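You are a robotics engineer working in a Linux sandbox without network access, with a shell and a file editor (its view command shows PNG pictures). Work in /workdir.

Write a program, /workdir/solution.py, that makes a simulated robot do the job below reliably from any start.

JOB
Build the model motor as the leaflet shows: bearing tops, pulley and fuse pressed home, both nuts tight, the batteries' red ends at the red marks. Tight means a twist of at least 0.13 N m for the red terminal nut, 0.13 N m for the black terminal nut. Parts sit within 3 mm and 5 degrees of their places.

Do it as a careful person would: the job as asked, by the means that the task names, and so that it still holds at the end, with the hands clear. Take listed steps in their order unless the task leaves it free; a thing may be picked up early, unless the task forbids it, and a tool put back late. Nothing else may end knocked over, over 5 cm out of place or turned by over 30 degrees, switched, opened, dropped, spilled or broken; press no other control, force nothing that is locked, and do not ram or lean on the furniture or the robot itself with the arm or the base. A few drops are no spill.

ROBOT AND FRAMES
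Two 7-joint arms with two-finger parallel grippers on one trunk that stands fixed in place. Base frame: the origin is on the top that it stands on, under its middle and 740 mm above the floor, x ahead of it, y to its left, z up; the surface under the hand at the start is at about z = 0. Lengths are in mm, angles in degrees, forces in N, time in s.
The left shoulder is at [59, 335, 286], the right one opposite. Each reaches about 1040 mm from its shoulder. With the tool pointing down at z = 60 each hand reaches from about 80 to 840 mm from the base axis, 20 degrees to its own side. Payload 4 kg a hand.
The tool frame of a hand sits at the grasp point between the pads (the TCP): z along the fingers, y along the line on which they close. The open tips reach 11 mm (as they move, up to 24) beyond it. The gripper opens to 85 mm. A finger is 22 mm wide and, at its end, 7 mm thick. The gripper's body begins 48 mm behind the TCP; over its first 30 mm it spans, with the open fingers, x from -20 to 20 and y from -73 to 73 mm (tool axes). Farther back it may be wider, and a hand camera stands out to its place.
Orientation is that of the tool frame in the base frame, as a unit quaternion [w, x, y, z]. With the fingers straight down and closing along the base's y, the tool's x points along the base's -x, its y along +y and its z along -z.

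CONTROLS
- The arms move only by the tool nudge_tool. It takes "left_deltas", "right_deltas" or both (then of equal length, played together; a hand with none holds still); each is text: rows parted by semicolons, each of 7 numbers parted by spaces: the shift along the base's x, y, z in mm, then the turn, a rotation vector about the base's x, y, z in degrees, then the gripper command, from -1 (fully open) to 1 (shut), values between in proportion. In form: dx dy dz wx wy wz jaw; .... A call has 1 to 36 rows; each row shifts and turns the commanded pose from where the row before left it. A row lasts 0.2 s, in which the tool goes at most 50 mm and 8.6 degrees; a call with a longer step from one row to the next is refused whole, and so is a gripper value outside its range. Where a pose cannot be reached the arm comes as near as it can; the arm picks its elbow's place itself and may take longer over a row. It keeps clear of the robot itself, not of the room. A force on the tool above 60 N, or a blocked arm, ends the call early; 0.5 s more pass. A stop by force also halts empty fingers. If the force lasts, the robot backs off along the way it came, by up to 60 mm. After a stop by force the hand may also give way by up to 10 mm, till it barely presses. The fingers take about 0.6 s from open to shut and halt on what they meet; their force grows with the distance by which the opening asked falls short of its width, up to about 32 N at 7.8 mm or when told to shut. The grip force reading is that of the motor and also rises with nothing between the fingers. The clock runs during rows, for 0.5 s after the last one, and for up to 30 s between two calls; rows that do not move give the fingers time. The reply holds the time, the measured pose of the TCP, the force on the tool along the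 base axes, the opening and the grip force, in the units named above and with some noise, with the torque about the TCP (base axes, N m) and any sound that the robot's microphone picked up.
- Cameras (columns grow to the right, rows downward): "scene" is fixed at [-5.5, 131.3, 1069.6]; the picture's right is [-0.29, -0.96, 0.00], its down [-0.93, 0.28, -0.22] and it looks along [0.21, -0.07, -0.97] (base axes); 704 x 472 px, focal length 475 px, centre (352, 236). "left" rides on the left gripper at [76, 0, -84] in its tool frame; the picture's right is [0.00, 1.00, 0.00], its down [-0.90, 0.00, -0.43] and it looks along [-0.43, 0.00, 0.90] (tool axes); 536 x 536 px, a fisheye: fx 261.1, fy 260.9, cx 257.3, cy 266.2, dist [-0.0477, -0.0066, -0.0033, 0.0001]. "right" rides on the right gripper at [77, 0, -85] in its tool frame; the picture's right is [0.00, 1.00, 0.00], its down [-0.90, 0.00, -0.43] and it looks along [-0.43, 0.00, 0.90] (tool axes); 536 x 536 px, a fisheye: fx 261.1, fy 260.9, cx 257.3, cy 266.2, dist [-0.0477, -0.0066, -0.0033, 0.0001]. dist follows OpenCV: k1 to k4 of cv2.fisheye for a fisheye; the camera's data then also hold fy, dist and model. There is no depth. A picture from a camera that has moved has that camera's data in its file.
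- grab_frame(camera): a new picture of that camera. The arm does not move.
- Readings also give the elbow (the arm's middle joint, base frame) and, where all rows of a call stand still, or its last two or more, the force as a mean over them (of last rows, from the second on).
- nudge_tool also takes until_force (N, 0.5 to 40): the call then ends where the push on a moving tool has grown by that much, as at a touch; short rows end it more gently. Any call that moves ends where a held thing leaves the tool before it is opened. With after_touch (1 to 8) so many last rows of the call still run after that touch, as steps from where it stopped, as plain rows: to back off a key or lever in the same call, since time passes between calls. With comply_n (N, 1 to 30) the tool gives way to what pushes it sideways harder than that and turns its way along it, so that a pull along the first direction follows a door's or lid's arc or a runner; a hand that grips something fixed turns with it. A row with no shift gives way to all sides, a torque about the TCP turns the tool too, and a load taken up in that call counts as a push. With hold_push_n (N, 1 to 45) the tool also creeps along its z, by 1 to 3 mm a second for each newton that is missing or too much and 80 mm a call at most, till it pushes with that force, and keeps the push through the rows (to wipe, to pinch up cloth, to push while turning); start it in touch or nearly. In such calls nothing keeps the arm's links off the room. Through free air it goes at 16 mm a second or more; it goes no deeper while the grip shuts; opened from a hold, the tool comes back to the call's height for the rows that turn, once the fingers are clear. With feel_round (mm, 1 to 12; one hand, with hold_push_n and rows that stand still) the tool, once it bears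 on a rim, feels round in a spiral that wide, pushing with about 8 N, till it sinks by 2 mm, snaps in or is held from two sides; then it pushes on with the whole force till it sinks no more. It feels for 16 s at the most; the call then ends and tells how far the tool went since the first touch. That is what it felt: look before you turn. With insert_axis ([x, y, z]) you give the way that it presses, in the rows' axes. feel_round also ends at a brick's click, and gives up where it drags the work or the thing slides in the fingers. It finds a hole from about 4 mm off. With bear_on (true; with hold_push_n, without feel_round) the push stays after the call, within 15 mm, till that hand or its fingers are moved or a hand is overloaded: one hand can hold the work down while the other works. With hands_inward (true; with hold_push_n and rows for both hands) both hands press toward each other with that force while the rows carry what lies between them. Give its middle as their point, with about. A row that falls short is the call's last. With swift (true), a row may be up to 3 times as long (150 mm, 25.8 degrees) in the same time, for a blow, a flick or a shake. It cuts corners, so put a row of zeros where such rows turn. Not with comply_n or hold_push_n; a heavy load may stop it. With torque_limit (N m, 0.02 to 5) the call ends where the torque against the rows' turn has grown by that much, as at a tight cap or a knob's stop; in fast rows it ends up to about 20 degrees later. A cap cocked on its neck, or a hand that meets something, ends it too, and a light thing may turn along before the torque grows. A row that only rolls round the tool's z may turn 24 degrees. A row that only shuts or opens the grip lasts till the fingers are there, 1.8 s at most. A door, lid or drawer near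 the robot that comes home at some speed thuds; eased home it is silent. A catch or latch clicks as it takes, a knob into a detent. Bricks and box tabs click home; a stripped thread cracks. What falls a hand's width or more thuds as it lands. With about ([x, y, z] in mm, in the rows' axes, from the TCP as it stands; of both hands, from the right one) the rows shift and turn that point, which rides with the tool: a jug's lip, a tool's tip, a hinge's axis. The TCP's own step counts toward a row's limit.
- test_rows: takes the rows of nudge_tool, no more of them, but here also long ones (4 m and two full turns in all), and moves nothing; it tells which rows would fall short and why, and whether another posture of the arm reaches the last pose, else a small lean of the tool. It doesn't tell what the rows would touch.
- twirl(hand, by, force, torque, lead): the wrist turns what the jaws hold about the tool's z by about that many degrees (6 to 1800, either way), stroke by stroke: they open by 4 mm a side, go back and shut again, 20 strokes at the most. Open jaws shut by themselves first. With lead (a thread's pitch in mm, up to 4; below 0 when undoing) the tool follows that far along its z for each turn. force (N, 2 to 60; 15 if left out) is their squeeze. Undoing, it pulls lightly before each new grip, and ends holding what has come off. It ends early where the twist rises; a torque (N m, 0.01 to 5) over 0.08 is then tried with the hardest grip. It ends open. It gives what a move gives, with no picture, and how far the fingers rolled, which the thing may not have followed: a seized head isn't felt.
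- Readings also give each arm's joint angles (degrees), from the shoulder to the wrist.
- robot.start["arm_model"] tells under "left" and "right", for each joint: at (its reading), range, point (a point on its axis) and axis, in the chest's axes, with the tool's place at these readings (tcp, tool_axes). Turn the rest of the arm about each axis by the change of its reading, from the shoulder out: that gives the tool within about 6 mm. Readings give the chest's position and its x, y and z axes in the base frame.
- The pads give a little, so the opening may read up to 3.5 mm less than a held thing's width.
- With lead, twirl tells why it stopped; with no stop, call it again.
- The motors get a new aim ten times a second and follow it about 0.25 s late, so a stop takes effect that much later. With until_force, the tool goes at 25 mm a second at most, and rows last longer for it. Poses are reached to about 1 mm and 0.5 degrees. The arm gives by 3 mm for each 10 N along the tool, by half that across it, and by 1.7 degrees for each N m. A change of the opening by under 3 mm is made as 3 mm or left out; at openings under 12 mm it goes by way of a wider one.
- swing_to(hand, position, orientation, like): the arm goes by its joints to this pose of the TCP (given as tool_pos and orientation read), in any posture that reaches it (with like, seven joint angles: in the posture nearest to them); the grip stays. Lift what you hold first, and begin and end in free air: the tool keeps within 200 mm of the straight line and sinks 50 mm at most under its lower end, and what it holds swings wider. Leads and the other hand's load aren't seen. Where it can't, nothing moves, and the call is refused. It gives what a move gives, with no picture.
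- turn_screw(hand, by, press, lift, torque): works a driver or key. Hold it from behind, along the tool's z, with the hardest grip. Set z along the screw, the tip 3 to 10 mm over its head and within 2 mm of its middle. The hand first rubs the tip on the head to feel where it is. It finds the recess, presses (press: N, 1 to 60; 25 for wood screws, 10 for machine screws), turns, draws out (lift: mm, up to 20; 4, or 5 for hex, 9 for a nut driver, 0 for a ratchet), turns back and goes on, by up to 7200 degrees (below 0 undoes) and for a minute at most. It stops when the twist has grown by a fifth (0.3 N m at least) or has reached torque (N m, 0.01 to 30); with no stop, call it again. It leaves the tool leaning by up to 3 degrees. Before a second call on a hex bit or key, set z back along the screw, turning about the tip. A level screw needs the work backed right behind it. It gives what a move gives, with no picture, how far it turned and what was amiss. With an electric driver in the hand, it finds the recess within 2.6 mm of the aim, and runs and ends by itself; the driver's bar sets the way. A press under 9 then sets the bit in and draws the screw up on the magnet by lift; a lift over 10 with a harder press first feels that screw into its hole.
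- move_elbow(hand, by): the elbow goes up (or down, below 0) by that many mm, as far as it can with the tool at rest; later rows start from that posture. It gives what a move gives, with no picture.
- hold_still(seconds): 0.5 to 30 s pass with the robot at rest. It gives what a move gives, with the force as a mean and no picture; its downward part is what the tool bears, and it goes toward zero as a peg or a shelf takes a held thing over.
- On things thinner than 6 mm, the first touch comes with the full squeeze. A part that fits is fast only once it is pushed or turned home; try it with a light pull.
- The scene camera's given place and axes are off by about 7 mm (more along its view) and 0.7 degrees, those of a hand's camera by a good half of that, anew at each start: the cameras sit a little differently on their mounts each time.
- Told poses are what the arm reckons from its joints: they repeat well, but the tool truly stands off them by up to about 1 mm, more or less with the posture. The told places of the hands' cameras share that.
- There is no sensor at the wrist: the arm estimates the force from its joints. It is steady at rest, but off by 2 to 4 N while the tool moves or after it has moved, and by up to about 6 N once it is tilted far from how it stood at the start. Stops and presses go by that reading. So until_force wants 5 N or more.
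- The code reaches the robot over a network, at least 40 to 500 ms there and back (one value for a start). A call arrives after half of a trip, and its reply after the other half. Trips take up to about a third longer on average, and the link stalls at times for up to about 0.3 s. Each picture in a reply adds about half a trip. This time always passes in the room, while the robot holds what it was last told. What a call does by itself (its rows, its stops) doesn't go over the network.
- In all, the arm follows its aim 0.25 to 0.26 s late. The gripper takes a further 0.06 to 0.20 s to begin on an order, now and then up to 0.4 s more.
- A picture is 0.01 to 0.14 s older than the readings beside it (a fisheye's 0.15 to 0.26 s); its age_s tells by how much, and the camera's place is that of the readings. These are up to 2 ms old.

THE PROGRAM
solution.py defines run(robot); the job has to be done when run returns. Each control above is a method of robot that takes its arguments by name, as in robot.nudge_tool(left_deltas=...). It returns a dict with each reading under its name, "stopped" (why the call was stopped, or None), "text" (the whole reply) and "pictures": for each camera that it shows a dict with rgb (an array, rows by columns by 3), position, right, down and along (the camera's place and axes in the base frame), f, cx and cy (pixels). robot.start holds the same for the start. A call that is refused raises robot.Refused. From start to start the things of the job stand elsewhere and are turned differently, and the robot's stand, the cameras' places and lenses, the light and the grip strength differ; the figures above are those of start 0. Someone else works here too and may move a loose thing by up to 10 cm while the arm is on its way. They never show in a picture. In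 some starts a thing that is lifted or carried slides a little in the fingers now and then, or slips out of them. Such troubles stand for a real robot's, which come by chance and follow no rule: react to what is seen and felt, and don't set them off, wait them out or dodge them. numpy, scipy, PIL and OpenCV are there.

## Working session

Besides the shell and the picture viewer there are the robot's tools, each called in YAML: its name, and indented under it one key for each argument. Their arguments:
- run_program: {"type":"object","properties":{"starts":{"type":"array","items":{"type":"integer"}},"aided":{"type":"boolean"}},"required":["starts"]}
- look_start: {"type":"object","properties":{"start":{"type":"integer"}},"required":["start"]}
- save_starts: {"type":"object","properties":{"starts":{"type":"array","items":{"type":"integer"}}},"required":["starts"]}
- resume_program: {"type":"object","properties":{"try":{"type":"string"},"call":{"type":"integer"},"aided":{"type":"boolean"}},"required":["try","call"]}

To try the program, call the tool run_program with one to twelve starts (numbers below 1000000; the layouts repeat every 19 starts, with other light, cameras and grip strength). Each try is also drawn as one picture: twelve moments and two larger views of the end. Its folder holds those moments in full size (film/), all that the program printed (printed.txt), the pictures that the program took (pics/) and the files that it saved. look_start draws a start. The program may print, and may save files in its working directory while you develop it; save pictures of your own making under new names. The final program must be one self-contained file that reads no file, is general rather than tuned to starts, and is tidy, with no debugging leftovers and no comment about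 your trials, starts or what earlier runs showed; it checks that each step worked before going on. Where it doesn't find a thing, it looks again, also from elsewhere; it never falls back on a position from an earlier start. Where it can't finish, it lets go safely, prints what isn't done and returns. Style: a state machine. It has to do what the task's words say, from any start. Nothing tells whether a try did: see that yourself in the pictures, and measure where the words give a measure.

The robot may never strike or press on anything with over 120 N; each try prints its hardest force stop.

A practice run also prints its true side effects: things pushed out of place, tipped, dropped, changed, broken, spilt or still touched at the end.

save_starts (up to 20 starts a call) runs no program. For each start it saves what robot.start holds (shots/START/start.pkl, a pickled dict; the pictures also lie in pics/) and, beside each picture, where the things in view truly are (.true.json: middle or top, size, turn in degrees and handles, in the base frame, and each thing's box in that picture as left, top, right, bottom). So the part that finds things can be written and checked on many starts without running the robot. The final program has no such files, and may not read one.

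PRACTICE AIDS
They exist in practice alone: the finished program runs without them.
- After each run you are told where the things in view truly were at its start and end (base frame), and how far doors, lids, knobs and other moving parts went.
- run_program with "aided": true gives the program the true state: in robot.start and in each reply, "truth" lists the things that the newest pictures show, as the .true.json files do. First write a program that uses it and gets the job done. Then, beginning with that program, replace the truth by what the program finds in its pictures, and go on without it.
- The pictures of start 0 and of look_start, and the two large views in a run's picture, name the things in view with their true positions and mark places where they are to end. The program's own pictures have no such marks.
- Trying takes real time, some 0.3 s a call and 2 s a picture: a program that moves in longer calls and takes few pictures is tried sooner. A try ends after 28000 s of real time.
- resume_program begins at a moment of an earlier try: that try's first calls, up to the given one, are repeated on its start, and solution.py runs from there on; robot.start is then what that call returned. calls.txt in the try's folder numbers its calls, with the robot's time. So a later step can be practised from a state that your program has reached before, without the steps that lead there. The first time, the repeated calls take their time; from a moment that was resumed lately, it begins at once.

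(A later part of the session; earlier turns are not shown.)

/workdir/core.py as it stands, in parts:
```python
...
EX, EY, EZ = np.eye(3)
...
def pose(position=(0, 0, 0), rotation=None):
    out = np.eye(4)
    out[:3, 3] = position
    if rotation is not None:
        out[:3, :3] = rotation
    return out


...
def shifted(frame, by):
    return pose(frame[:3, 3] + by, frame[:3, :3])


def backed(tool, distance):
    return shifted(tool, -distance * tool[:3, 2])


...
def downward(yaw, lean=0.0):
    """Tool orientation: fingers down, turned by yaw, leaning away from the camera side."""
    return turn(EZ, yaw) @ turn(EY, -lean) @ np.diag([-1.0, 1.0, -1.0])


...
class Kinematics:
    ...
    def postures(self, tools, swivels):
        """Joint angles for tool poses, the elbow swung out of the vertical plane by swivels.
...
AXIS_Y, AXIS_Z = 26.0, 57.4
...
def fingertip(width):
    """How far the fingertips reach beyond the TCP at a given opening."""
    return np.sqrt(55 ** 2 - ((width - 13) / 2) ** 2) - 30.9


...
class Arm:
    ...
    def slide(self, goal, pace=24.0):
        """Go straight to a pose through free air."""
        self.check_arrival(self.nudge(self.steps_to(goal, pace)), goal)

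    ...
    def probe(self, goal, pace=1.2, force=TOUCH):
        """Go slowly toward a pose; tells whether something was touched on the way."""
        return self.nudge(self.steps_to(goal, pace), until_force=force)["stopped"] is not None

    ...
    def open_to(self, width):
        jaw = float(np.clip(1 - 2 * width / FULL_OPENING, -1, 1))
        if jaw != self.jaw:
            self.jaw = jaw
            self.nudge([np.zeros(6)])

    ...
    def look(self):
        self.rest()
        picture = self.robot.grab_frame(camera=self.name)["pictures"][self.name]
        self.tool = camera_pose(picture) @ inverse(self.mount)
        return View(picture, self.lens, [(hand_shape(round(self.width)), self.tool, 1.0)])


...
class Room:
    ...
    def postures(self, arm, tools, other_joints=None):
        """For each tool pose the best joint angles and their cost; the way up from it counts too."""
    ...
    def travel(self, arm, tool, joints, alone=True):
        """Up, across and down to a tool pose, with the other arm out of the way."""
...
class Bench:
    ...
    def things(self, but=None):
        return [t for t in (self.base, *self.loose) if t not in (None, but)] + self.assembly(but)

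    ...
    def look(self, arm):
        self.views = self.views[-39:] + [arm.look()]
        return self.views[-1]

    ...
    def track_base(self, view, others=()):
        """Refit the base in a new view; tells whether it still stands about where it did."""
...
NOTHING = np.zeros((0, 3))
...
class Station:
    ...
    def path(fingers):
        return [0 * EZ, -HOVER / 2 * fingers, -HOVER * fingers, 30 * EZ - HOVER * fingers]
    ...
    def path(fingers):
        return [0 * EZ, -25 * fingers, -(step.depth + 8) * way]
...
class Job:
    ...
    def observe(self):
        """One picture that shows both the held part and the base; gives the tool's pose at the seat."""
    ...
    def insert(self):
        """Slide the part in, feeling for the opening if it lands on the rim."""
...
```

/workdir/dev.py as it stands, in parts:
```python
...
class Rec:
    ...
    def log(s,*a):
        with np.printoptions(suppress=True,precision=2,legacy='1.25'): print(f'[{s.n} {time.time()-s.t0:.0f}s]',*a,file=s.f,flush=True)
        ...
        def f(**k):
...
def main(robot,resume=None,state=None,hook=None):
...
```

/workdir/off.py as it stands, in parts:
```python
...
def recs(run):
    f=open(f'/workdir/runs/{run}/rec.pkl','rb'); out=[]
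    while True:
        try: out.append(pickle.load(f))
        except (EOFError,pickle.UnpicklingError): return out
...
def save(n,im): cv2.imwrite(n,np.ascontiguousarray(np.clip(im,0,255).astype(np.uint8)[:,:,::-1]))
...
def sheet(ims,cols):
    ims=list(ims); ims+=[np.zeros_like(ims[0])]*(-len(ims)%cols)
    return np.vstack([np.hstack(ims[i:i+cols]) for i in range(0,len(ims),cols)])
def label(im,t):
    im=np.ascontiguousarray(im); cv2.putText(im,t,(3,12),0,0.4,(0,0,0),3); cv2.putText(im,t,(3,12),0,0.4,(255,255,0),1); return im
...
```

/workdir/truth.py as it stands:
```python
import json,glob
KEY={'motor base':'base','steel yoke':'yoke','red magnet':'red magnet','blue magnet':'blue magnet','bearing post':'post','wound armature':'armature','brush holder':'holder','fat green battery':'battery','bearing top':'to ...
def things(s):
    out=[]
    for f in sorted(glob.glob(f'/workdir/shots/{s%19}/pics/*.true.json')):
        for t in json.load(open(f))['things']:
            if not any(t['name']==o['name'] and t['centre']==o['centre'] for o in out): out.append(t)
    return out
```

resume_program:
  try: "012_start20"
  call: 235
  aided: true

```text
start 20: the program ran to its end; ended at 797 s after 154 calls; force stops 0; side effects: mt brush0 is still touched; picture: runs/013_start20/film.png
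truly, at the start (base frame, mm): motor base middle [270.0, 41.0, 34.0], turned 167.0 degrees; steel yoke middle [434.0, 219.0, 28.0], turned -90.0 degrees; red magnet middle [305.0, 206.0, 20.0], turned -69.0 degrees; blue magnet middle [389.0, 372.0, 20.0], turned -5.0 degrees; bearing post middle [478.0, 273.0, 31.0], turned 84.0 degrees; bearing post middle [392.0, -223.0, 31.0], turned -109.0 degrees; wound armature middle [443.0, -232.0, 29.0], turned -97.0 degrees; brush holder middle [283.0, -160.0, 29.0], turned -90.0 degrees; brush holder middle [290.0, -329.0, 29.0], turned -18.0 degrees; fat green battery middle [83.0, 217.0, 13.0], turned 107.0 degrees; fat green battery middle [148.0, 254.0, 13.0], turned -8.0 degrees; bearing top middle [339.0, 263.0, 11.0], turned 150.0 degrees; bearing top middle [394.0, -169.0, 11.0], turned -85.0 degrees; orange pulley middle [389.0, -318.0, 12.0], turned 75.0 degrees; red terminal nut middle [310.0, -275.0, 12.0], turned -90.0 degrees; black terminal nut middle [239.0, -246.0, 12.0], turned 160.0 degrees
truly, at the end (base frame, mm): motor base middle [320.0, 32.0, 34.0], turned 171.0 degrees; steel yoke middle [339.0, 3.0, 37.0], turned -9.0 degrees; red magnet middle [334.0, -24.0, 58.0], turned 171.0 degrees; blue magnet middle [343.0, 30.0, 58.0], turned -9.0 degrees; bearing post middle [282.0, 12.0, 25.0], turned 171.0 degrees; bearing post middle [406.0, -8.0, 25.0], turned 171.0 degrees; wound armature middle [320.0, 4.0, 39.0], turned 147.0 degrees; brush holder middle [229.0, -5.0, 142.0], turned 167.0 degrees; brush holder middle [290.0, -327.0, 29.0], turned -18.0 degrees; fat green battery middle [83.0, 217.0, 13.0], turned 107.0 degrees; fat green battery middle [148.0, 254.0, 13.0], turned -8.0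 degrees; bearing top middle [259.0, -23.0, 22.0], turned -42.0 degrees; bearing top middle [487.0, -63.0, 6.0], turned -24.0 degrees; orange pulley middle [243.0, 15.0, 40.0], turned -103.0 degrees; red terminal nut middle [310.0, -274.0, 12.0], turned -90.0 degrees; black terminal nut middle [239.0, -244.0, 12.0], turned 160.0 degrees
red side brush holder: the base is not where it was
```

```bash
cd /workdir; cat runs/013_start20/log.txt | cut -c1-220
```

```text
[235 0s] == choose front post
[235 1s] plan armature ('right', 1.17, 15.8, 29.8, [0, 0], array([56.2,  0. , 17.7]))
[235 1s] == sight armature
[241 7s] refind (0.68, array([ 443.1, -232.5,   29.7]), array([1.2, 0.6]), 1, 11.0)
[241 7s] plan armature ('right', 1.17, 15.8, 29.8, [0, 0], array([56.2,  0. , 17.7]))
[241 7s] == pick armature
[246 9s] refind (0.7, array([ 442.9, -232.4,   29.5]), array([0.3, 0.6]), 1, 10.7)
[249 10s] descent False [-0.6 -0.6 -0. ] [0.1 0.1 0.8]
[250 11s] closed 15.6 15.8 [-0.2  1.4  0.2] [ 0.6 -0.2 -0.1]
[253 13s] == carry armature
[257 18s] hold 0.59 [-0.26  0.35 -0.43] [0. 0. 0.]
[257 18s] base [ 0.09 -0.62  0.22] [-0.15  0.12 -0.3 ]
[258 18s] == insert armature
[260 19s] hold 0.66 [-0.22  0.32 -0.43] [-0.  -0.1 -0. ]
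[260 19s] base [-0.39  0.05  0.31] [-0.01  0.05  0.01]
[261 20s] lined [-0.88  0.21  0.  ] 2.9
[262 21s] probe True 0.3 of 6.5 [ 0.4  0.7 -1.2] [-0.27  0.81  0.  ]
[262 21s] == release armature
[267 23s] placed 0.67 [-0.63 -0.6   1.59] [0.  0.9 0. ]
[267 23s] == choose armature
[267 23s] plan bearing top ('right', 1.08, 32.6, 46.6, [5, 1], array([ 0.,  0., 27.]))
[267 24s] plan bearing top ('left', 1.02, 32.6, 46.6, [1, 1], array([ 0.,  0., 27.]))
[267 24s] == sight rear bearing top
[273 27s] refind (0.89, array([ 394.2, -168.4,   11.9]), array([1.4, 8.3]), 7, 5.0)
[273 28s] plan bearing top ('left', 1.53, 32.6, 40.6, [7, 1], array([-6.,  0., 27.]))
[273 28s] == pick rear bearing top
[278 32s] refind (0.82, array([ 394.4, -168.1,   10.4]), array([1.6, 0.4]), 8, 3.5)
[281 34s] descent False [0.8 0.9 0.6] [-3.1  1.3  1.5]
[282 35s] closed 32.5 32.6 [-2.3  1.5  0.4] [0.1 0.  0. ]
[285 38s] == carry rear bearing top
[289 46s] hold 0.68 [-1.6  -0.13 -0.42] [ 0.  -5.7 -0.2]
[289 46s] base [ 0.13  0.7  -0.48] [ 0.09 -0.31  0.24]
[290 47s] == insert rear bearing top
[292 48s] hold 0.92 [-1.59 -0.13 -0.51] [-0.  -7.2 -0.1]
[292 48s] base [-0.18 -0.2   0.11] [-0.12  0.11 -0.  ]
[293 48s] lined [-0.13 -0.08 -0.  ] 3.4
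[294 49s] probe True 4.4 of 6.0 [-1.8  1.3  1.2] [-0.35 -0.29 -0.  ]
[295 51s] feel stopped in row 3 (left hand): it sank and bears again, or is held from two sides; the commanded pose is now the measured one -1.3 [-4.4  4.3  0.5] [-1.57 -0.19 -0.  ] None
[295 51s] == release rear bearing top
[300 53s] placed 0.88 [-0.52  0.15  0.4 ] [ 0.4 -0.4 -0.5]
[300 53s] == choose rear bearing top
[300 53s] plan bearing top ('right', 1.06, 32.6, 46.6, [5, 0], array([ 0.,  0., 27.]))
[300 53s] == sight front bearing top
[307 58s] refind (0.75, array([340. , 262.3,  12.8]), array([ 3.6, 13.7]), 8, 5.8)
[307 58s] plan bearing top ('right', 1.17, 32.6, 46.6, [8, 0], array([-3.,  0., 27.]))
[307 58s] == pick front bearing top
[312 62s] refind (0.75, array([339.8, 262.5,  12.1]), array([1.1, 4.5]), 4, 5.6)
[315 64s] descent False [ 0.4 -0.   1.9] [-0.5  0.4  0.4]
[316 64s] closed 32.5 32.6 [-0.1  0.6  0. ] [-0.  -0.2 -0.5]
[319 66s] == carry front bearing top
[323 72s] hold 0.75 [-1.57 -0.   -0.19] [-0.   0.8  0. ]
[323 72s] base [-0.27 -0.74  1.12] [-0.09  0.12 -0.2 ]
[324 73s] == insert front bearing top
[326 74s] hold 0.75 [-1.62  0.03 -0.08] [ 0.   1.2 -0. ]
[326 74s] base [0.22 0.08 0.24] [-0.16  0.02 -0.05]
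[327 74s] lined [0.5  0.06 0.  ] 3.0
[328 75s] probe True 5.6 of 6.0 [0.3 1.1 1.3] [ 0.3  -0.13  0.  ]
[329 77s] feel stopped in row 3 (right hand): it sank and bears again, or is held from two sides; the commanded pose is now the measured one -0.7 [-1.   0.8  1.5] [-0.51  0.18 -0.  ] None
[329 77s] == release front bearing top
[334 79s] placed 0.81 [-0.33 -0.21  0.42] [ 0.4 -0.3  0.2]
[334 79s] == choose front bearing top
[334 82s] plan pulley ('right', 4.74, 32.0, 46.0, [45, 48], array([-9.2,  0. , 27.5]))
[334 82s] == sight pulley
[339 85s] refind (0.88, array([ 389.2, -317.9,   11.3]), array([0.7, 1.9]), 2, 4.2)
[339 87s] plan pulley ('right', 4.75, 32.0, 46.0, [45, 48], array([-9.2,  0. , 27.5]))
[339 87s] == pick pulley
[345 91s] refind (0.74, array([ 389.2, -317.5,   12.9]), array([1.7, 0.2]), 0, 6.3)
[348 92s] descent False [0.5 0.7 0.9] [-1.2 -0.7  0.4]
[349 93s] closed 31.2 32.0 [-0.2 -1.2  0.5] [ 0.2  0.3 -0.5]
[352 95s] == carry pulley
[356 101s] hold 0.7 [-0.4   0.04  0.05] [-0.5  0.2  0.5]
[356 101s] base [1.07 0.63 0.09] [ 0.05  0.04 -0.02]
[357 101s] == insert pulley
[359 102s] hold 0.72 [-0.4   0.11  0.02] [-0.4 -0.   0.4]
[359 103s] base [-0.23 -0.05  0.14] [-0.07 -0.09 -0.06]
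[360 103s] lined [-0.15 -0.7  -0.47] 4.0
[361 104s] probe True 9.4 of 13.0 [-0.8 -0.2  0.3] [-0.08 -0.38  0.01]
[362 113s] feel None -69.3 [-2.1  0.3 -0.7] [-0.34 -1.45  7.59] None
[362 113s] == release pulley
[367 116s] placed 0.06 [-0.94 -0.44  0.1 ] [0.  0.8 0.6]
[367 116s] == choose pulley
[367 116s] plan brush holder ('left', 0.79, 16.0, 30.0, [1, 0], array([ 0. , -0. , 48.9]))
[367 116s] plan brush holder ('left', 0.53, 16.0, 30.0, [5, 0], array([ 0. , -0. , 48.9]))
[367 116s] == sight red side brush holder
[373 121s] refind (0.62, array([ 285.8, -160.2,   31.5]), array([2.9, 2. ]), 4, 7.7)
[373 121s] plan brush holder ('left', 0.37, 16.0, 30.0, [0, 0], array([ 0. ,  0. , 48.9]))
[373 121s] == pick red side brush holder
[378 125s] refind (0.65, array([ 283.3, -158.3,   30. ]), array([5.1, 4.3]), 4, 5.2)
[381 126s] descent False [0.9 0.5 0.2] [-1.5  1.1  0.3]
[382 127s] closed 16.1 16.0 [-0.5 -1.5  0.3] [ 0.  -0.9 -0.8]
[385 129s] == carry red side brush holder
[389 136s] hold 0.61 [-3.12 -0.02 -0.5 ] [ 0.1 -2.5 -0.2]
[389 136s] TROUBLE the base is not where it was
```

View /workdir/runs/013_start20/film.png

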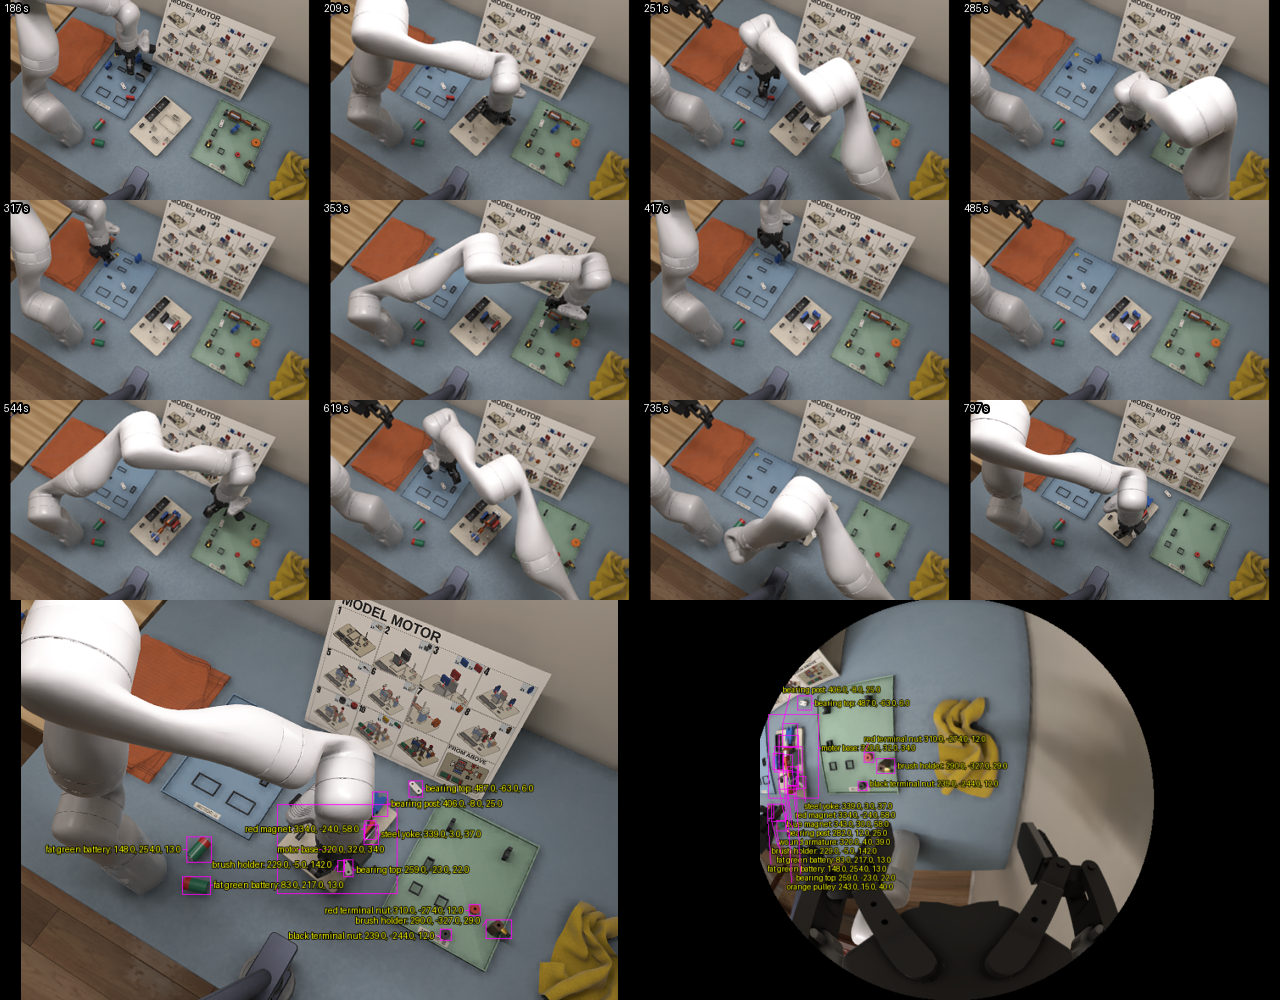

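```bash
cd /workdir; cat > tmp/calls.py <<'E'
from off import *
R=recs(sys.argv[1]); a,b=int(sys.argv[2]),int(sys.argv[3])
skip=('text','pictures','truth','chest position','chest axes','time_s','stopped')
for r in R:
    if len(r)>3 and a<=r[3]<=b:
        k=r[1]; hands=[h for h in ('left','right') if h+'_deltas' in k or k.get('hand')==h]
        arg={x:(v if not x.endswith('deltas') else f"{v.count(';')+1}x[{v.split(';')[0]}]") for x,v in k.items() if x not in('like','orientation','position','insert_axis')}
        q=r[2]; print(r[3],q.get('time_s'),r[0],arg)
        for h in hands: print('     ',q[h+'_tool_pos'],'F',q[h+'_wrist_force'],q.get(h+'_mean force',''),'T',q[h+'_ft_torque'],'w',q[h+'_gripper_width'],q[h+'_grasp_force'])
        ex={x:v for x,v in q.items() if x not in skip and not x.startswith(('left_','right_','left joints','right joints','stopped in'))}
        if ex or q['stopped']: print('     ',q['stopped'],ex)
        if len(sys.argv)>4:
            for t in q.get('truth',[]):
                if any(n in t['name'] for n in sys.argv[4:]): print('        ',t['name'],t['centre'],t['yaw'],t['tilt'],t['foot_top_z'])
E
./py tmp/calls.py 013_start20 294 296;./py tmp/calls.py 013_start20 328 329; ./py tmp/calls.py 013_start20 360 363 base pulley armature; ./py - <<'E'
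from off import *
import dev
ims=[cv2.imread(f'runs/013_start20/v/{c:04d}.png')[:,:,::-1] for c in (260,267,292,300,334,359)]
save('tmp/a.png',sheet(ims,3))
E
```

```text
294 594.4 nudge_tool {'left_deltas': '7x[0.024 0.014 -1.624 0.011 0.064 0.003 1.000]', 'until_force': 6.0}
      [331.2, 0.8, 91.9] F [-1.8, 1.3, 1.2]  T [0.0, -0.18, 0.05] w 32.5 32.6
      stopped in row 5 (left hand): the force on the tool changed by as much as was asked; the commanded pose now lies on the row's line, as far along as the tool got {}
295 597.4 nudge_tool {'left_deltas': '3x[0.000 0.000 0.000 0.000 0.000 0.000 1.000]', 'hold_push_n': 25, 'feel_round': 2.5}
      [330.0, 0.9, 86.2] F [-4.4, 4.3, 0.5] [-2.96, 2.97, 9.23] T [-0.3, -0.3, -0.01] w 32.5 32.7
      stopped in row 3 (left hand): it sank and bears again, or is held from two sides; the commanded pose is now the measured one {'the left tool went since the first touch': [-1.3, 0.2, -5.8], 'heard': 'snap'}
296 598.5 nudge_tool {'left_deltas': '1x[0.000 0.000 0.000 0.000 0.000 0.000 0.068]'}
      [331.5, 0.5, 86.1] F [-3.8, 1.9, -0.9] [-3.91, 2.65, -0.65] T [-0.2, -0.56, 0.02] w 39.5 0.0
328 663.2 nudge_tool {'right_deltas': '7x[-0.069 -0.011 -1.571 0.031 -0.026 -0.014 1.000]', 'until_force': 6.0}
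      [208.1, 27.4, 93.6] F [0.3, 1.1, 1.3]  T [-0.31, 0.11, 0.15] w 32.5 32.4
      stopped in row 5 (right hand): the force on the tool changed by as much as was asked; the commanded pose now lies on the row's line, as far along as the tool got {}
329 666.5 nudge_tool {'right_deltas': '3x[0.000 0.000 0.000 0.000 0.000 0.000 1.000]', 'hold_push_n': 25, 'feel_round': 2.5}
      [207.3, 27.7, 87.3] F [-1.0, 0.8, 1.5] [-1.85, -0.86, 10.52] T [-0.37, -0.11, 0.08] w 32.5 32.3
      stopped in row 3 (right hand): it sank and bears again, or is held from two sides; the commanded pose is now the measured one {'the right tool went since the first touch': [-0.8, -0.4, -5.7], 'heard': 'snap'}
360 722.7 nudge_tool {'right_deltas': '2x[1.944 -0.636 -0.173 0.001 0.005 -0.019 1.000]'}
      [153.8, 41.9, 66.8] F [-1.8, -0.9, -2.0]  T [-0.23, -0.35, 0.15] w 31.2 33.2
         motor base [271.0, 40.0, 34.0] 168.0 0 [0.0, 67.0]
         wound armature [259.0, 17.0, 58.0] 169.0 90 [39.0, 77.0]
         orange pulley [173.0, 35.0, 57.0] -140.0 91 [41.0, 73.0]
361 725.0 nudge_tool {'right_deltas': '12x[1.555 -0.281 0.044 0.018 -0.011 0.003 1.000]', 'until_force': 6.0}
      [161.2, 40.6, 67.3] F [-0.8, -0.2, 0.3]  T [-0.23, -0.19, -0.01] w 31.2 32.7
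      stopped in row 8 (right hand): the force on the tool changed by as much as was asked; the commanded pose now lies on the row's line, as far along as the tool got {}
         motor base [271.0, 40.0, 34.0] 168.0 0 [0.0, 67.0]
         wound armature [258.0, 17.0, 58.0] -101.0 90 [39.0, 77.0]
         orange pulley [181.0, 34.0, 57.0] -143.0 91 [41.0, 73.0]
362 734.7 nudge_tool {'right_deltas': '3x[0.000 0.000 0.000 0.000 0.000 0.000 1.000]', 'hold_push_n': 25, 'feel_round': 2.5}
      [237.9, 22.6, 75.1] F [-2.1, 0.3, -0.7] [-7.31, 0.78, 0.79] T [-0.17, -0.17, -0.02] w 31.2 32.6
      None {'the right tool went since the first touch': [67.4, -16.0, 7.6], 'heard': 'pop, pop'}
         motor base [320.0, 32.0, 34.0] 171.0 0 [0.0, 67.0]
         wound armature [330.0, 4.0, 62.0] 115.0 89 [42.0, 83.0]
         orange pulley [257.0, 17.0, 64.0] -38.0 87 [47.0, 80.0]
363 735.8 nudge_tool {'right_deltas': '1x[0.000 0.000 0.000 0.000 0.000 0.000 0.082]'}
      [238.2, 22.5, 75.2] F [-1.2, -0.1, -0.5] [-1.44, -0.05, -0.56] T [-0.17, -0.17, -0.01] w 39.3 0.1
         motor base [320.0, 32.0, 34.0] 171.0 0 [0.0, 67.0]
         wound armature [320.0, 4.0, 39.0] 147.0 89 [19.0, 59.0]
         orange pulley [243.0, 15.0, 40.0] -103.0 93 [17.0, 62.0]
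```

View /workdir/tmp/a.png

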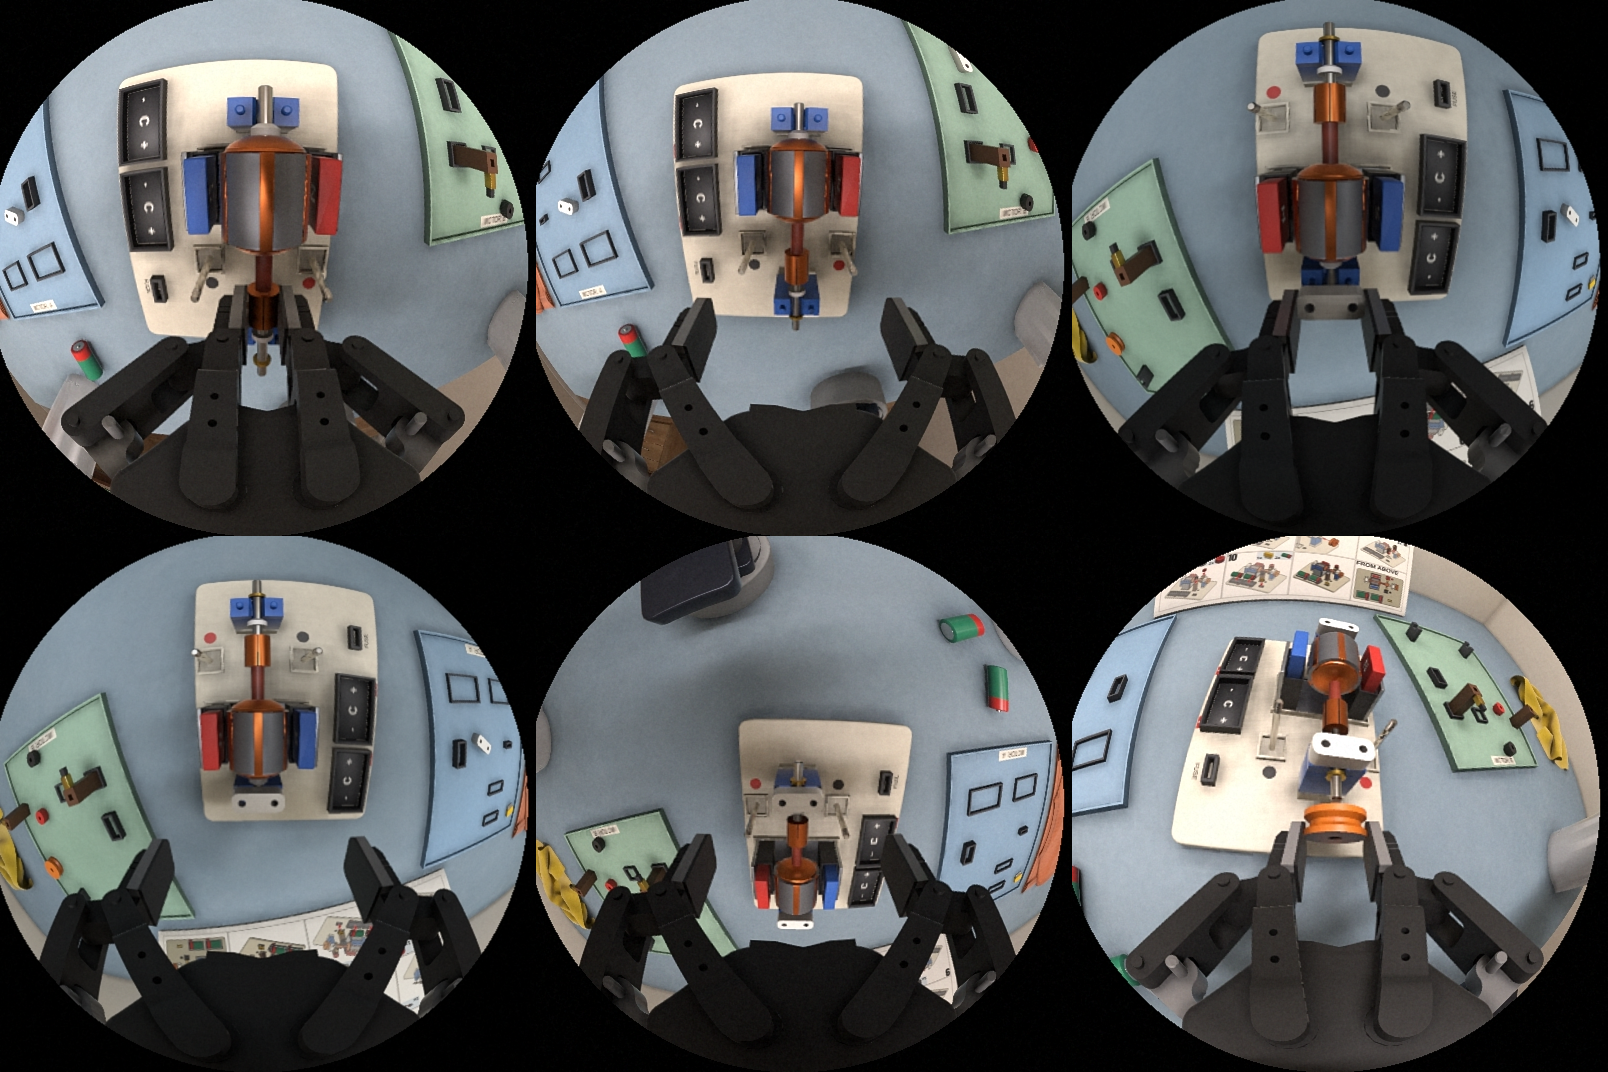

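```bash
cd /workdir; cat > solution.py <<'E'
import sys; sys.path.insert(0,'/workdir')
import dev, core, numpy as np
from core import *
def st(job,r):
    def go():
        arm,step,bench=job.plan.arm,job.step,job.bench
        seated=job.observe(); B=bench.base.frame; way=B[:3,:3]@step.way
        arm.slide(shifted(seated,-way*(step.depth+3)),2)
        arm.probe(shifted(seated,way*2),1.2)
        r.log('short',(seated[:3,3]-arm.tool[:3,3])@way)
        arm.open_to(42); arm.load=NOTHING
        arm.slide(backed(arm.tool,40),8)
        bench.look(arm)
        w=50
        opts=[B@pose((76,AXIS_Y,64.5+fingertip(32)),downward(a)) for a in (90,270)]
        q,c=job.room.postures(arm,opts); i=c.argmin(); tool=opts[i]
        job.room.travel(arm,shifted(tool,30*EZ),q[i]); bench.look(arm)
        arm.open_to(w); arm.probe(tool,2); bench.look(arm)
        for w in (42,38,35,31,0):
            arm.open_to(w)
        bench.look(arm)
        arm.open_to(44); arm.slide(shifted(arm.tool,50*EZ),8); bench.look(arm)
    return go
def run(robot): dev.main(robot, resume=('013_start20',357),state=st)
E
python - <<'E'
from truth import things
for s in range(19):
    b=[t for t in things(s) if t['name']=='motor base'][0]; print(s,b['centre'][:2],b['yaw'],end=' | ')
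E
```

```text
0 [277.0, 32.0] -24.0 | 1 [270.0, 41.0] 167.0 | 2 [209.0, 58.0] -13.0 | 3 [336.0, -259.0] -9.0 | 4 [217.0, -11.0] -175.0 | 5 [282.0, 55.0] -178.0 | 6 [219.0, -5.0] -30.0 | 7 [283.0, -94.0] 173.0 | 8 [302.0, -133.0] -11.0 | 9 [327.0, 15.0] -99.0 | 10 [333.0, 44.0] -99.0 | 11 [222.0, -18.0] -62.0 | 12 [281.0, 60.0] 14.0 | 13 [283.0, -87.0] -88.0 | 14 [279.0, -8.0] -14.0 | 15 [280.0, 38.0] -96.0 | 16 [288.0, -87.0] -157.0 | 17 [218.0, 10.0] 4.0 | 18 [266.0, 45.0] 155.0 | 
```

resume_program:
  try: "013_start20"
  call: 357
  aided: true

```text
start 20: the program ran to its end; ended at 769 s after 29 calls; force stops 0; side effects: none; picture: runs/014_start20/film.png
truly, at the start (base frame, mm): motor base middle [270.0, 41.0, 34.0], turned 167.0 degrees; steel yoke middle [434.0, 219.0, 28.0], turned -90.0 degrees; red magnet middle [305.0, 206.0, 20.0], turned -69.0 degrees; blue magnet middle [389.0, 372.0, 20.0], turned -5.0 degrees; bearing post middle [478.0, 273.0, 31.0], turned 84.0 degrees; bearing post middle [392.0, -223.0, 31.0], turned -109.0 degrees; wound armature middle [443.0, -232.0, 29.0], turned -97.0 degrees; brush holder middle [283.0, -160.0, 29.0], turned -90.0 degrees; brush holder middle [290.0, -329.0, 29.0], turned -18.0 degrees; fat green battery middle [83.0, 217.0, 13.0], turned 107.0 degrees; fat green battery middle [148.0, 254.0, 13.0], turned -8.0 degrees; bearing top middle [339.0, 263.0, 11.0], turned 150.0 degrees; bearing top middle [394.0, -169.0, 11.0], turned -85.0 degrees; orange pulley middle [389.0, -318.0, 12.0], turned 75.0 degrees; red terminal nut middle [310.0, -275.0, 12.0], turned -90.0 degrees; black terminal nut middle [239.0, -246.0, 12.0], turned 160.0 degrees
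truly, at the end (base frame, mm): motor base middle [271.0, 40.0, 34.0], turned 168.0 degrees; steel yoke middle [289.0, 10.0, 37.0], turned -12.0 degrees; red magnet middle [283.0, -17.0, 58.0], turned 168.0 degrees; blue magnet middle [295.0, 38.0, 58.0], turned -12.0 degrees; bearing post middle [204.0, 29.0, 41.0], turned -12.0 degrees; bearing post middle [326.0, 2.0, 41.0], turned -12.0 degrees; wound armature middle [256.0, 17.0, 58.0], turned 132.0 degrees; brush holder middle [283.0, -160.0, 29.0], turned -90.0 degrees; brush holder middle [290.0, -329.0, 29.0], turned -18.0 degrees; fat green battery middle [83.0, 217.0, 13.0], turned 107.0 degrees; fat green battery middle [148.0, 254.0, 13.0], turned -8.0 degrees; bearing top middle [203.0, 29.0, 69.0], turned -13.0 degrees; bearing top middle [326.0, 2.0, 68.0], turned -12.0 degrees; orange pulley middle [185.0, 33.0, 58.0], turned -89.0 degrees; red terminal nut middle [310.0, -275.0, 12.0], turned -90.0 degrees; black terminal nut middle [239.0, -246.0, 12.0], turned 160.0 degrees
```

```bash
cd /workdir; cat runs/014_start20/log.txt | cut -c1-220; ./py tmp/calls.py 014_start20 361 400 pulley armature | cut -c1-200;  cat > tmp/vs.py <<'E'
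from off import *
run=sys.argv[1]; fs=sorted(glob.glob(f'runs/{run}/v/*.png'))
if len(sys.argv)>2: fs=[f'runs/{run}/v/{int(c):04d}.png' for c in sys.argv[2:]]
save('tmp/a.png',sheet([label(cv2.imread(f)[:,:,::-1],f[-8:-4]) for f in fs],min(3,len(fs))))
E
./py tmp/vs.py 014_start20
```

```text
[357 0s] == go pulley
[359 2s] hold 0.62 [-0.75  0.14 -0.06] [-0.1  0.1  0.1]
[359 2s] base [-0.12  0.05  0.02] [-0.09 -0.1  -0.06]
[361 4s] short 9.665668966929722
361 728.3 nudge_tool {'right_deltas': '16x[1.211 -0.254 0.030 0.012 -0.016 -0.003 1.000]', 'until_force': 6.0}
      [161.1, 40.8, 67.5] F [-1.6, -1.0, 0.3]  T [-0.1, -0.33, 0.05] w 31.2 33.4
      stopped in row 9 (right hand): the force on the tool changed by as much as was asked; the commanded pose now lies on the row's line, as far along as the tool got {}
         wound armature [258.0, 17.0, 58.0] 77.0 90 [38.0, 77.0]
         orange pulley [181.0, 34.0, 57.0] -147.0 91 [41.0, 73.0]
362 729.4 nudge_tool {'right_deltas': '1x[0.000 0.000 0.000 0.000 0.000 0.000 0.012]'}
      [160.7, 40.8, 66.3] F [-1.6, -0.9, -1.3] [-1.47, -1.02, -0.43] T [-0.05, -0.31, 0.08] w 42.4 0.0
         wound armature [258.0, 17.0, 58.0] 78.0 90 [39.0, 77.0]
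         orange pulley [181.0, 34.0, 57.0] 170.0 98 [41.0, 74.0]
363 730.9 nudge_tool {'right_deltas': '4x[-6.630 3.321 6.709 0.000 0.000 0.000 0.012]'}
      [133.6, 54.2, 93.5] F [-0.9, -0.1, -2.4]  T [-0.11, -0.3, -0.08] w 42.4 0.0
         wound armature [258.0, 17.0, 58.0] 78.0 90 [39.0, 77.0]
         orange pulley [181.0, 34.0, 57.0] 170.0 98 [41.0, 74.0]
364 732.2 hold_still {'seconds': 0.5}
         wound armature [258.0, 17.0, 58.0] 78.0 90 [39.0, 77.0]
         orange pulley [181.0, 34.0, 57.0] 170.0 98 [41.0, 74.0]
365 None grab_frame {'camera': 'right'}
      None {'taken': ''}
         wound armature [258.0, 17.0, 58.0] 78.0 90 [39.0, 77.0]
         orange pulley [181.0, 34.0, 57.0] 170.0 98 [41.0, 74.0]
366 733.6 nudge_tool {'right_deltas': '2x[0.000 0.000 25.175 0.000 0.000 0.000 0.012]'}
      [134.3, 54.5, 144.0] F [-1.8, -0.3, -2.3]  T [-0.06, -0.44, -0.07] w 42.4 0.0
         wound armature [258.0, 17.0, 58.0] 78.0 90 [39.0, 77.0]
         orange pulley [181.0, 34.0, 57.0] 170.0 98 [41.0, 74.0]
367 738.8 swing_to {'hand': 'right'}
      [149.1, 6.8, 162.9] F [-0.8, 0.9, -1.2]  T [-0.19, -0.17, -0.11] w 42.4 0.0
         wound armature [258.0, 17.0, 58.0] 78.0 90 [39.0, 77.0]
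         orange pulley [181.0, 34.0, 57.0] 170.0 98 [41.0, 74.0]
368 742.9 swing_to {'hand': 'right'}
      [192.2, 30.8, 138.1] F [0.0, 0.9, -0.1]  T [-0.4, -0.09, 0.14] w 42.4 0.0
         wound armature [258.0, 17.0, 58.0] 78.0 90 [39.0, 77.0]
         orange pulley [181.0, 34.0, 57.0] 170.0 98 [41.0, 74.0]
369 743.9 nudge_tool {'right_deltas': '1x[-0.048 0.567 -19.267 0.023 -0.018 -0.064 0.012]'}
      [192.1, 31.7, 119.3] F [0.7, 0.4, 0.2]  T [-0.22, -0.02, 0.18] w 42.4 0.0
         wound armature [258.0, 17.0, 58.0] 78.0 90 [39.0, 77.0]
         orange pulley [181.0, 34.0, 57.0] 170.0 98 [41.0, 74.0]
370 745.0 hold_still {'seconds': 0.5}
         wound armature [258.0, 17.0, 58.0] 78.0 90 [39.0, 77.0]
         orange pulley [181.0, 34.0, 57.0] 170.0 98 [41.0, 74.0]
371 None grab_frame {'camera': 'right'}
      None {'taken': ''}
         wound armature [258.0, 17.0, 58.0] 78.0 90 [39.0, 77.0]
         orange pulley [181.0, 34.0, 57.0] 170.0 98 [41.0, 74.0]
372 746.5 nudge_tool {'right_deltas': '1x[0.000 0.000 0.000 0.000 0.000 0.000 -0.176]'}
      [192.0, 31.5, 119.6] F [0.8, 0.5, 0.0] [0.75, 0.48, 0.08] T [-0.24, -0.02, 0.17] w 50.4 0.0
         wound armature [258.0, 17.0, 58.0] 78.0 90 [39.0, 77.0]
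         orange pulley [181.0, 34.0, 57.0] 170.0 98 [41.0, 74.0]
373 750.2 nudge_tool {'right_deltas': '15x[0.010 -0.009 -2.051 0.002 -0.001 -0.004 -0.176]', 'until_force': 6.0}
      [192.0, 32.6, 87.3] F [-0.4, 0.7, 0.1]  T [-0.31, -0.06, 0.08] w 50.4 0.0
         wound armature [258.0, 17.0, 58.0] 78.0 90 [39.0, 77.0]
         orange pulley [181.0, 34.0, 57.0] 170.0 98 [41.0, 74.0]
374 751.4 hold_still {'seconds': 0.5}
         wound armature [258.0, 17.0, 58.0] 78.0 90 [39.0, 77.0]
         orange pulley [181.0, 34.0, 57.0] 170.0 98 [41.0, 74.0]
375 None grab_frame {'camera': 'right'}
      None {'taken': ''}
         wound armature [258.0, 17.0, 58.0] 78.0 90 [39.0, 77.0]
         orange pulley [181.0, 34.0, 57.0] 170.0 98 [41.0, 74.0]
376 752.8 nudge_tool {'right_deltas': '1x[0.000 0.000 0.000 0.000 0.000 0.000 0.012]'}
      [192.0, 32.6, 87.3] F [-0.4, 0.5, 0.5] [-0.44, 0.56, 0.52] T [-0.29, -0.07, 0.1] w 42.4 0.0
         wound armature [258.0, 17.0, 58.0] 78.0 90 [39.0, 77.0]
         orange pulley [181.0, 34.0, 57.0] 170.0 98 [41.0, 74.0]
377 754.1 nudge_tool {'right_deltas': '1x[0.000 0.000 0.000 0.000 0.000 0.000 0.106]'}
      [192.1, 32.6, 87.4] F [-0.4, 0.6, 1.0] [-0.45, 0.61, 0.77] T [-0.32, -0.11, 0.11] w 38.5 0.2
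         wound armature [258.0, 17.0, 58.0] 103.0 90 [39.0, 77.0]
         orange pulley [181.0, 34.0, 57.0] 168.0 96 [41.0, 73.0]
378 755.6 nudge_tool {'right_deltas': '1x[0.000 0.000 0.000 0.000 0.000 0.000 0.176]'}
      [191.6, 32.2, 87.6] F [-1.0, 0.7, 0.9] [-0.68, 0.87, 1.0] T [-0.31, -0.18, 0.07] w 35.6 0.2
         wound armature [259.0, 17.0, 58.0] 174.0 90 [39.0, 77.0]
         orange pulley [182.0, 34.0, 58.0] 167.0 94 [42.0, 74.0]
379 756.7 nudge_tool {'right_deltas': '1x[0.000 0.000 0.000 0.000 0.000 0.000 0.271]'}
      [192.3, 32.1, 88.0] F [0.4, 0.3, 2.2] [-0.11, 0.36, 1.82] T [-0.27, -0.22, 0.06] w 31.7 1.1
         wound armature [258.0, 17.0, 58.0] -162.0 90 [39.0, 78.0]
         orange pulley [184.0, 33.0, 58.0] -12.0 90 [43.0, 74.0]
380 762.4 nudge_tool {'right_deltas': '1x[0.000 0.000 0.000 0.000 0.000 0.000 1.000]'}
      [192.5, 32.4, 89.7] F [0.4, -0.6, 5.9] [0.41, -0.61, 5.65] T [-0.19, -0.15, 0.09] w 27.3 32.7
      None {'heard': 'pop, snap'}
         wound armature [256.0, 17.0, 58.0] -145.0 89 [39.0, 78.0]
         orange pulley [185.0, 33.0, 60.0] -18.0 87 [44.0, 76.0]
381 763.6 hold_still {'seconds': 0.5}
         wound armature [256.0, 17.0, 58.0] -145.0 89 [39.0, 78.0]
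         orange pulley [185.0, 33.0, 60.0] -18.0 87 [44.0, 76.0]
382 None grab_frame {'camera': 'right'}
      None {'taken': ''}
         wound armature [256.0, 17.0, 58.0] -145.0 89 [39.0, 78.0]
         orange pulley [185.0, 33.0, 60.0] -18.0 87 [44.0, 76.0]
383 765.6 nudge_tool {'right_deltas': '1x[0.000 0.000 0.000 0.000 0.000 0.000 -0.035]'}
      [192.5, 32.3, 89.7] F [-0.4, 0.2, 1.5] [-0.26, 0.13, 1.71] T [-0.14, -0.05, 0.04] w 44.5 0.1
         wound armature [256.0, 17.0, 58.0] 132.0 90 [39.0, 77.0]
         orange pulley [185.0, 33.0, 58.0] -89.0 90 [42.0, 74.0]
384 767.6 nudge_tool {'right_deltas': '6x[0.000 0.000 8.333 0.000 0.000 0.000 -0.035]'}
      [191.9, 31.9, 137.4] F [0.2, 0.1, -0.1]  T [-0.22, 0.04, -0.03] w 44.5 0.1
         wound armature [256.0, 17.0, 58.0] 132.0 90 [39.0, 77.0]
         orange pulley [185.0, 33.0, 58.0] -89.0 90 [42.0, 74.0]
385 768.8 hold_still {'seconds': 0.5}
         wound armature [256.0, 17.0, 58.0] 132.0 90 [39.0, 77.0]
         orange pulley [185.0, 33.0, 58.0] -89.0 90 [42.0, 74.0]
386 None grab_frame {'camera': 'right'}
      None {'taken': ''}
         wound armature [256.0, 17.0, 58.0] 132.0 90 [39.0, 77.0]
         orange pulley [185.0, 33.0, 58.0] -89.0 90 [42.0, 74.0]
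```

View /workdir/tmp/a.png

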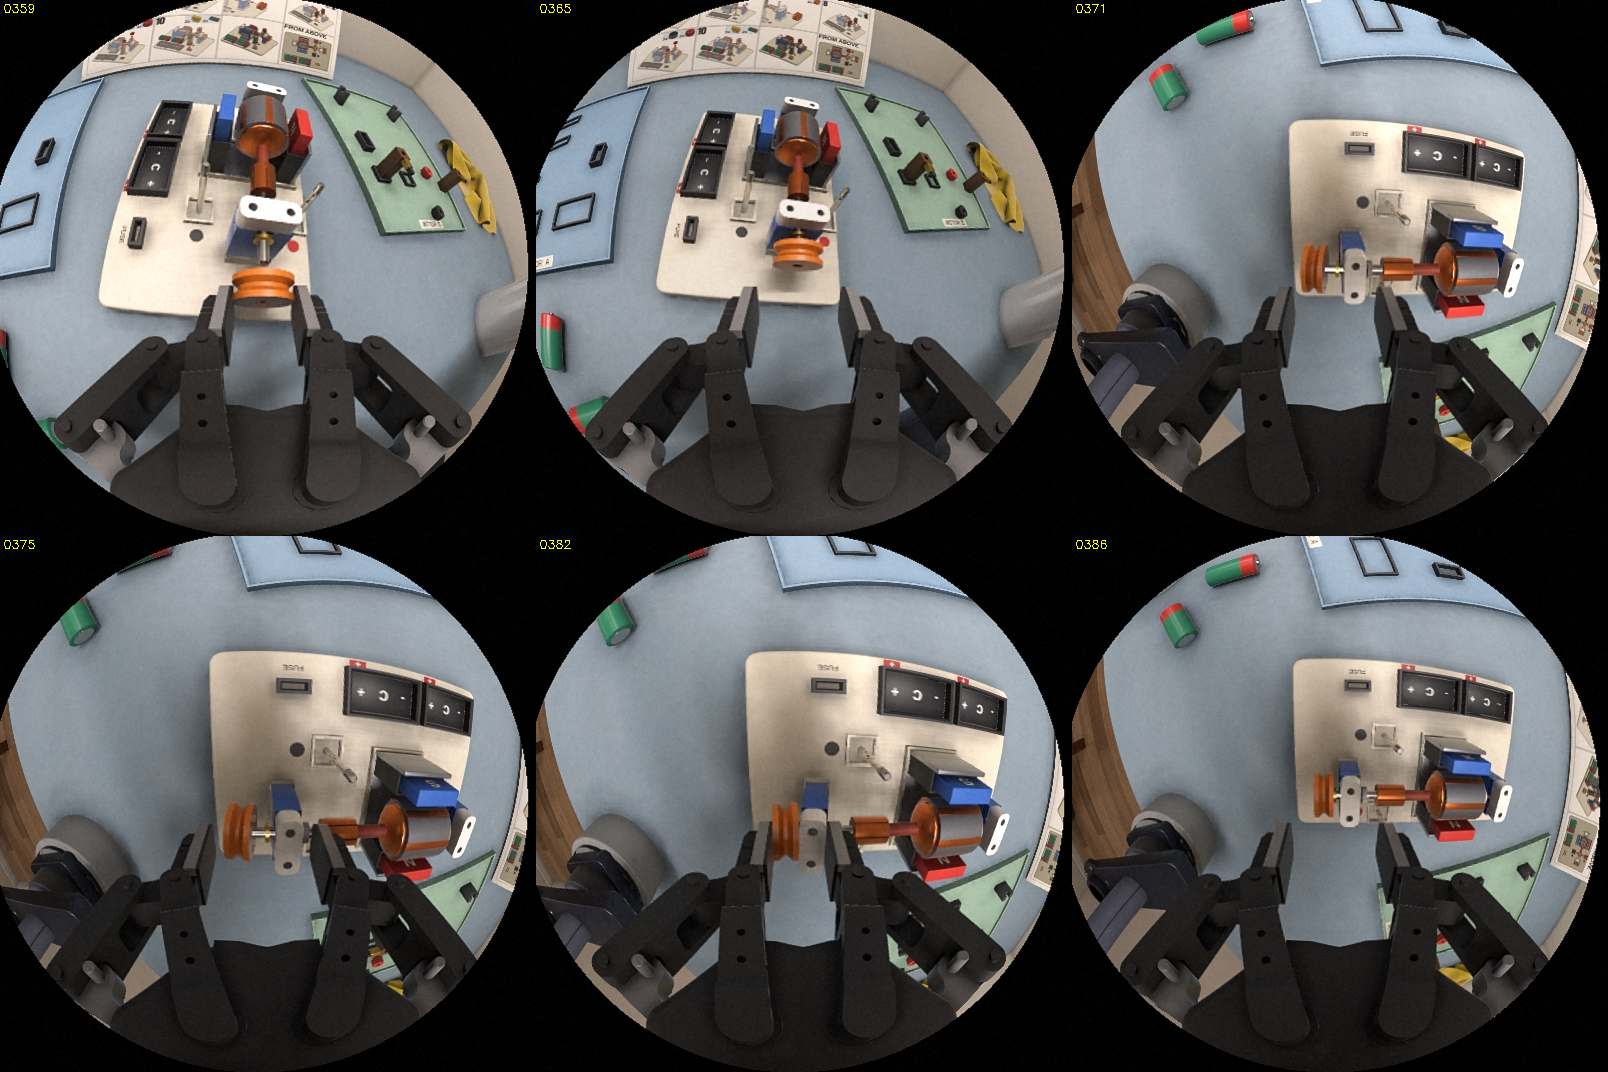

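```bash
cd /workdir; cat > solution.py <<'E'
import sys; sys.path.insert(0,'/workdir')
import dev, core, numpy as np
from core import *
def st(job,r):
    def go():
        arm,step,bench=job.plan.arm,job.step,job.bench
        seated=job.observe(); B=bench.base.frame; way=B[:3,:3]@step.way
        for i in range(3):
            arm.slide(shifted(seated,-way*(step.depth+3)),2)
            arm.probe(shifted(seated,way*2),1.2)
            short=(seated[:3,3]-arm.tool[:3,3])@way; off=arm.tool[:3,3]-seated[:3,3]+way*short
            r.log('short',short,off)
            if short<4: break
            seated=shifted(seated,off)
        arm.open_to(42); arm.load=NOTHING
        arm.slide(backed(arm.tool,40),8)
        bench.look(arm)
        opts=[B@pose((69.7,AXIS_Y+s*20.5,50+fingertip(32)),downward(a)) for a in (90,270) for s in (1,-1)]
        q,c=job.room.postures(arm,opts); i=c.argmin(); tool=opts[i]
        job.room.travel(arm,shifted(tool,40*EZ),q[i]); bench.look(arm)
        arm.open_to(44); arm.probe(tool,2); bench.look(arm)
        for w in (35,31,27):
            arm.open_to(w)
        bench.look(arm)
        arm.open_to(44); arm.slide(shifted(arm.tool,50*EZ),8); bench.track_base(bench.look(arm))
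        bench.built[step.name]=step.seat; job.done.append(step.name)
        return job.choose
    return go
def run(robot): dev.main(robot, resume=('013_start20',357),state=st)
E
```

```text
(no output)
```

resume_program:
  try: "013_start20"
  call: 357
  aided: true

```text
start 20: the program ran to its end; ended at 900 s after 90 calls; force stops 0; side effects: none; picture: runs/015_start20/film.png
truly, at the start (base frame, mm): motor base middle [270.0, 41.0, 34.0], turned 167.0 degrees; steel yoke middle [434.0, 219.0, 28.0], turned -90.0 degrees; red magnet middle [305.0, 206.0, 20.0], turned -69.0 degrees; blue magnet middle [389.0, 372.0, 20.0], turned -5.0 degrees; bearing post middle [478.0, 273.0, 31.0], turned 84.0 degrees; bearing post middle [392.0, -223.0, 31.0], turned -109.0 degrees; wound armature middle [443.0, -232.0, 29.0], turned -97.0 degrees; brush holder middle [283.0, -160.0, 29.0], turned -90.0 degrees; brush holder middle [290.0, -329.0, 29.0], turned -18.0 degrees; fat green battery middle [83.0, 217.0, 13.0], turned 107.0 degrees; fat green battery middle [148.0, 254.0, 13.0], turned -8.0 degrees; bearing top middle [339.0, 263.0, 11.0], turned 150.0 degrees; bearing top middle [394.0, -169.0, 11.0], turned -85.0 degrees; orange pulley middle [389.0, -318.0, 12.0], turned 75.0 degrees; red terminal nut middle [310.0, -275.0, 12.0], turned -90.0 degrees; black terminal nut middle [239.0, -246.0, 12.0], turned 160.0 degrees
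truly, at the end (base frame, mm): motor base middle [271.0, 40.0, 34.0], turned 168.0 degrees; steel yoke middle [289.0, 10.0, 37.0], turned -12.0 degrees; red magnet middle [283.0, -17.0, 58.0], turned 168.0 degrees; blue magnet middle [295.0, 38.0, 58.0], turned -12.0 degrees; bearing post middle [205.0, 28.0, 41.0], turned -12.0 degrees; bearing post middle [326.0, 2.0, 41.0], turned -12.0 degrees; wound armature middle [259.0, 17.0, 58.0], turned 176.0 degrees; brush holder middle [229.0, -4.0, 38.0], turned 168.0 degrees; brush holder middle [240.0, 48.0, 38.0], turned -12.0 degrees; fat green battery middle [83.0, 217.0, 13.0], turned 107.0 degrees; fat green battery middle [148.0, 254.0, 13.0], turned -8.0 degrees; bearing top middle [205.0, 28.0, 68.0], turned -12.0 degrees; bearing top middle [326.0, 2.0, 68.0], turned -12.0 degrees; orange pulley middle [187.0, 32.0, 57.0], turned -4.0 degrees; red terminal nut middle [377.0, -272.0, 12.0], turned -96.0 degrees; black terminal nut middle [239.0, -245.0, 12.0], turned 160.0 degrees
black side brush holder: the left arm fell 4 mm short: None
```

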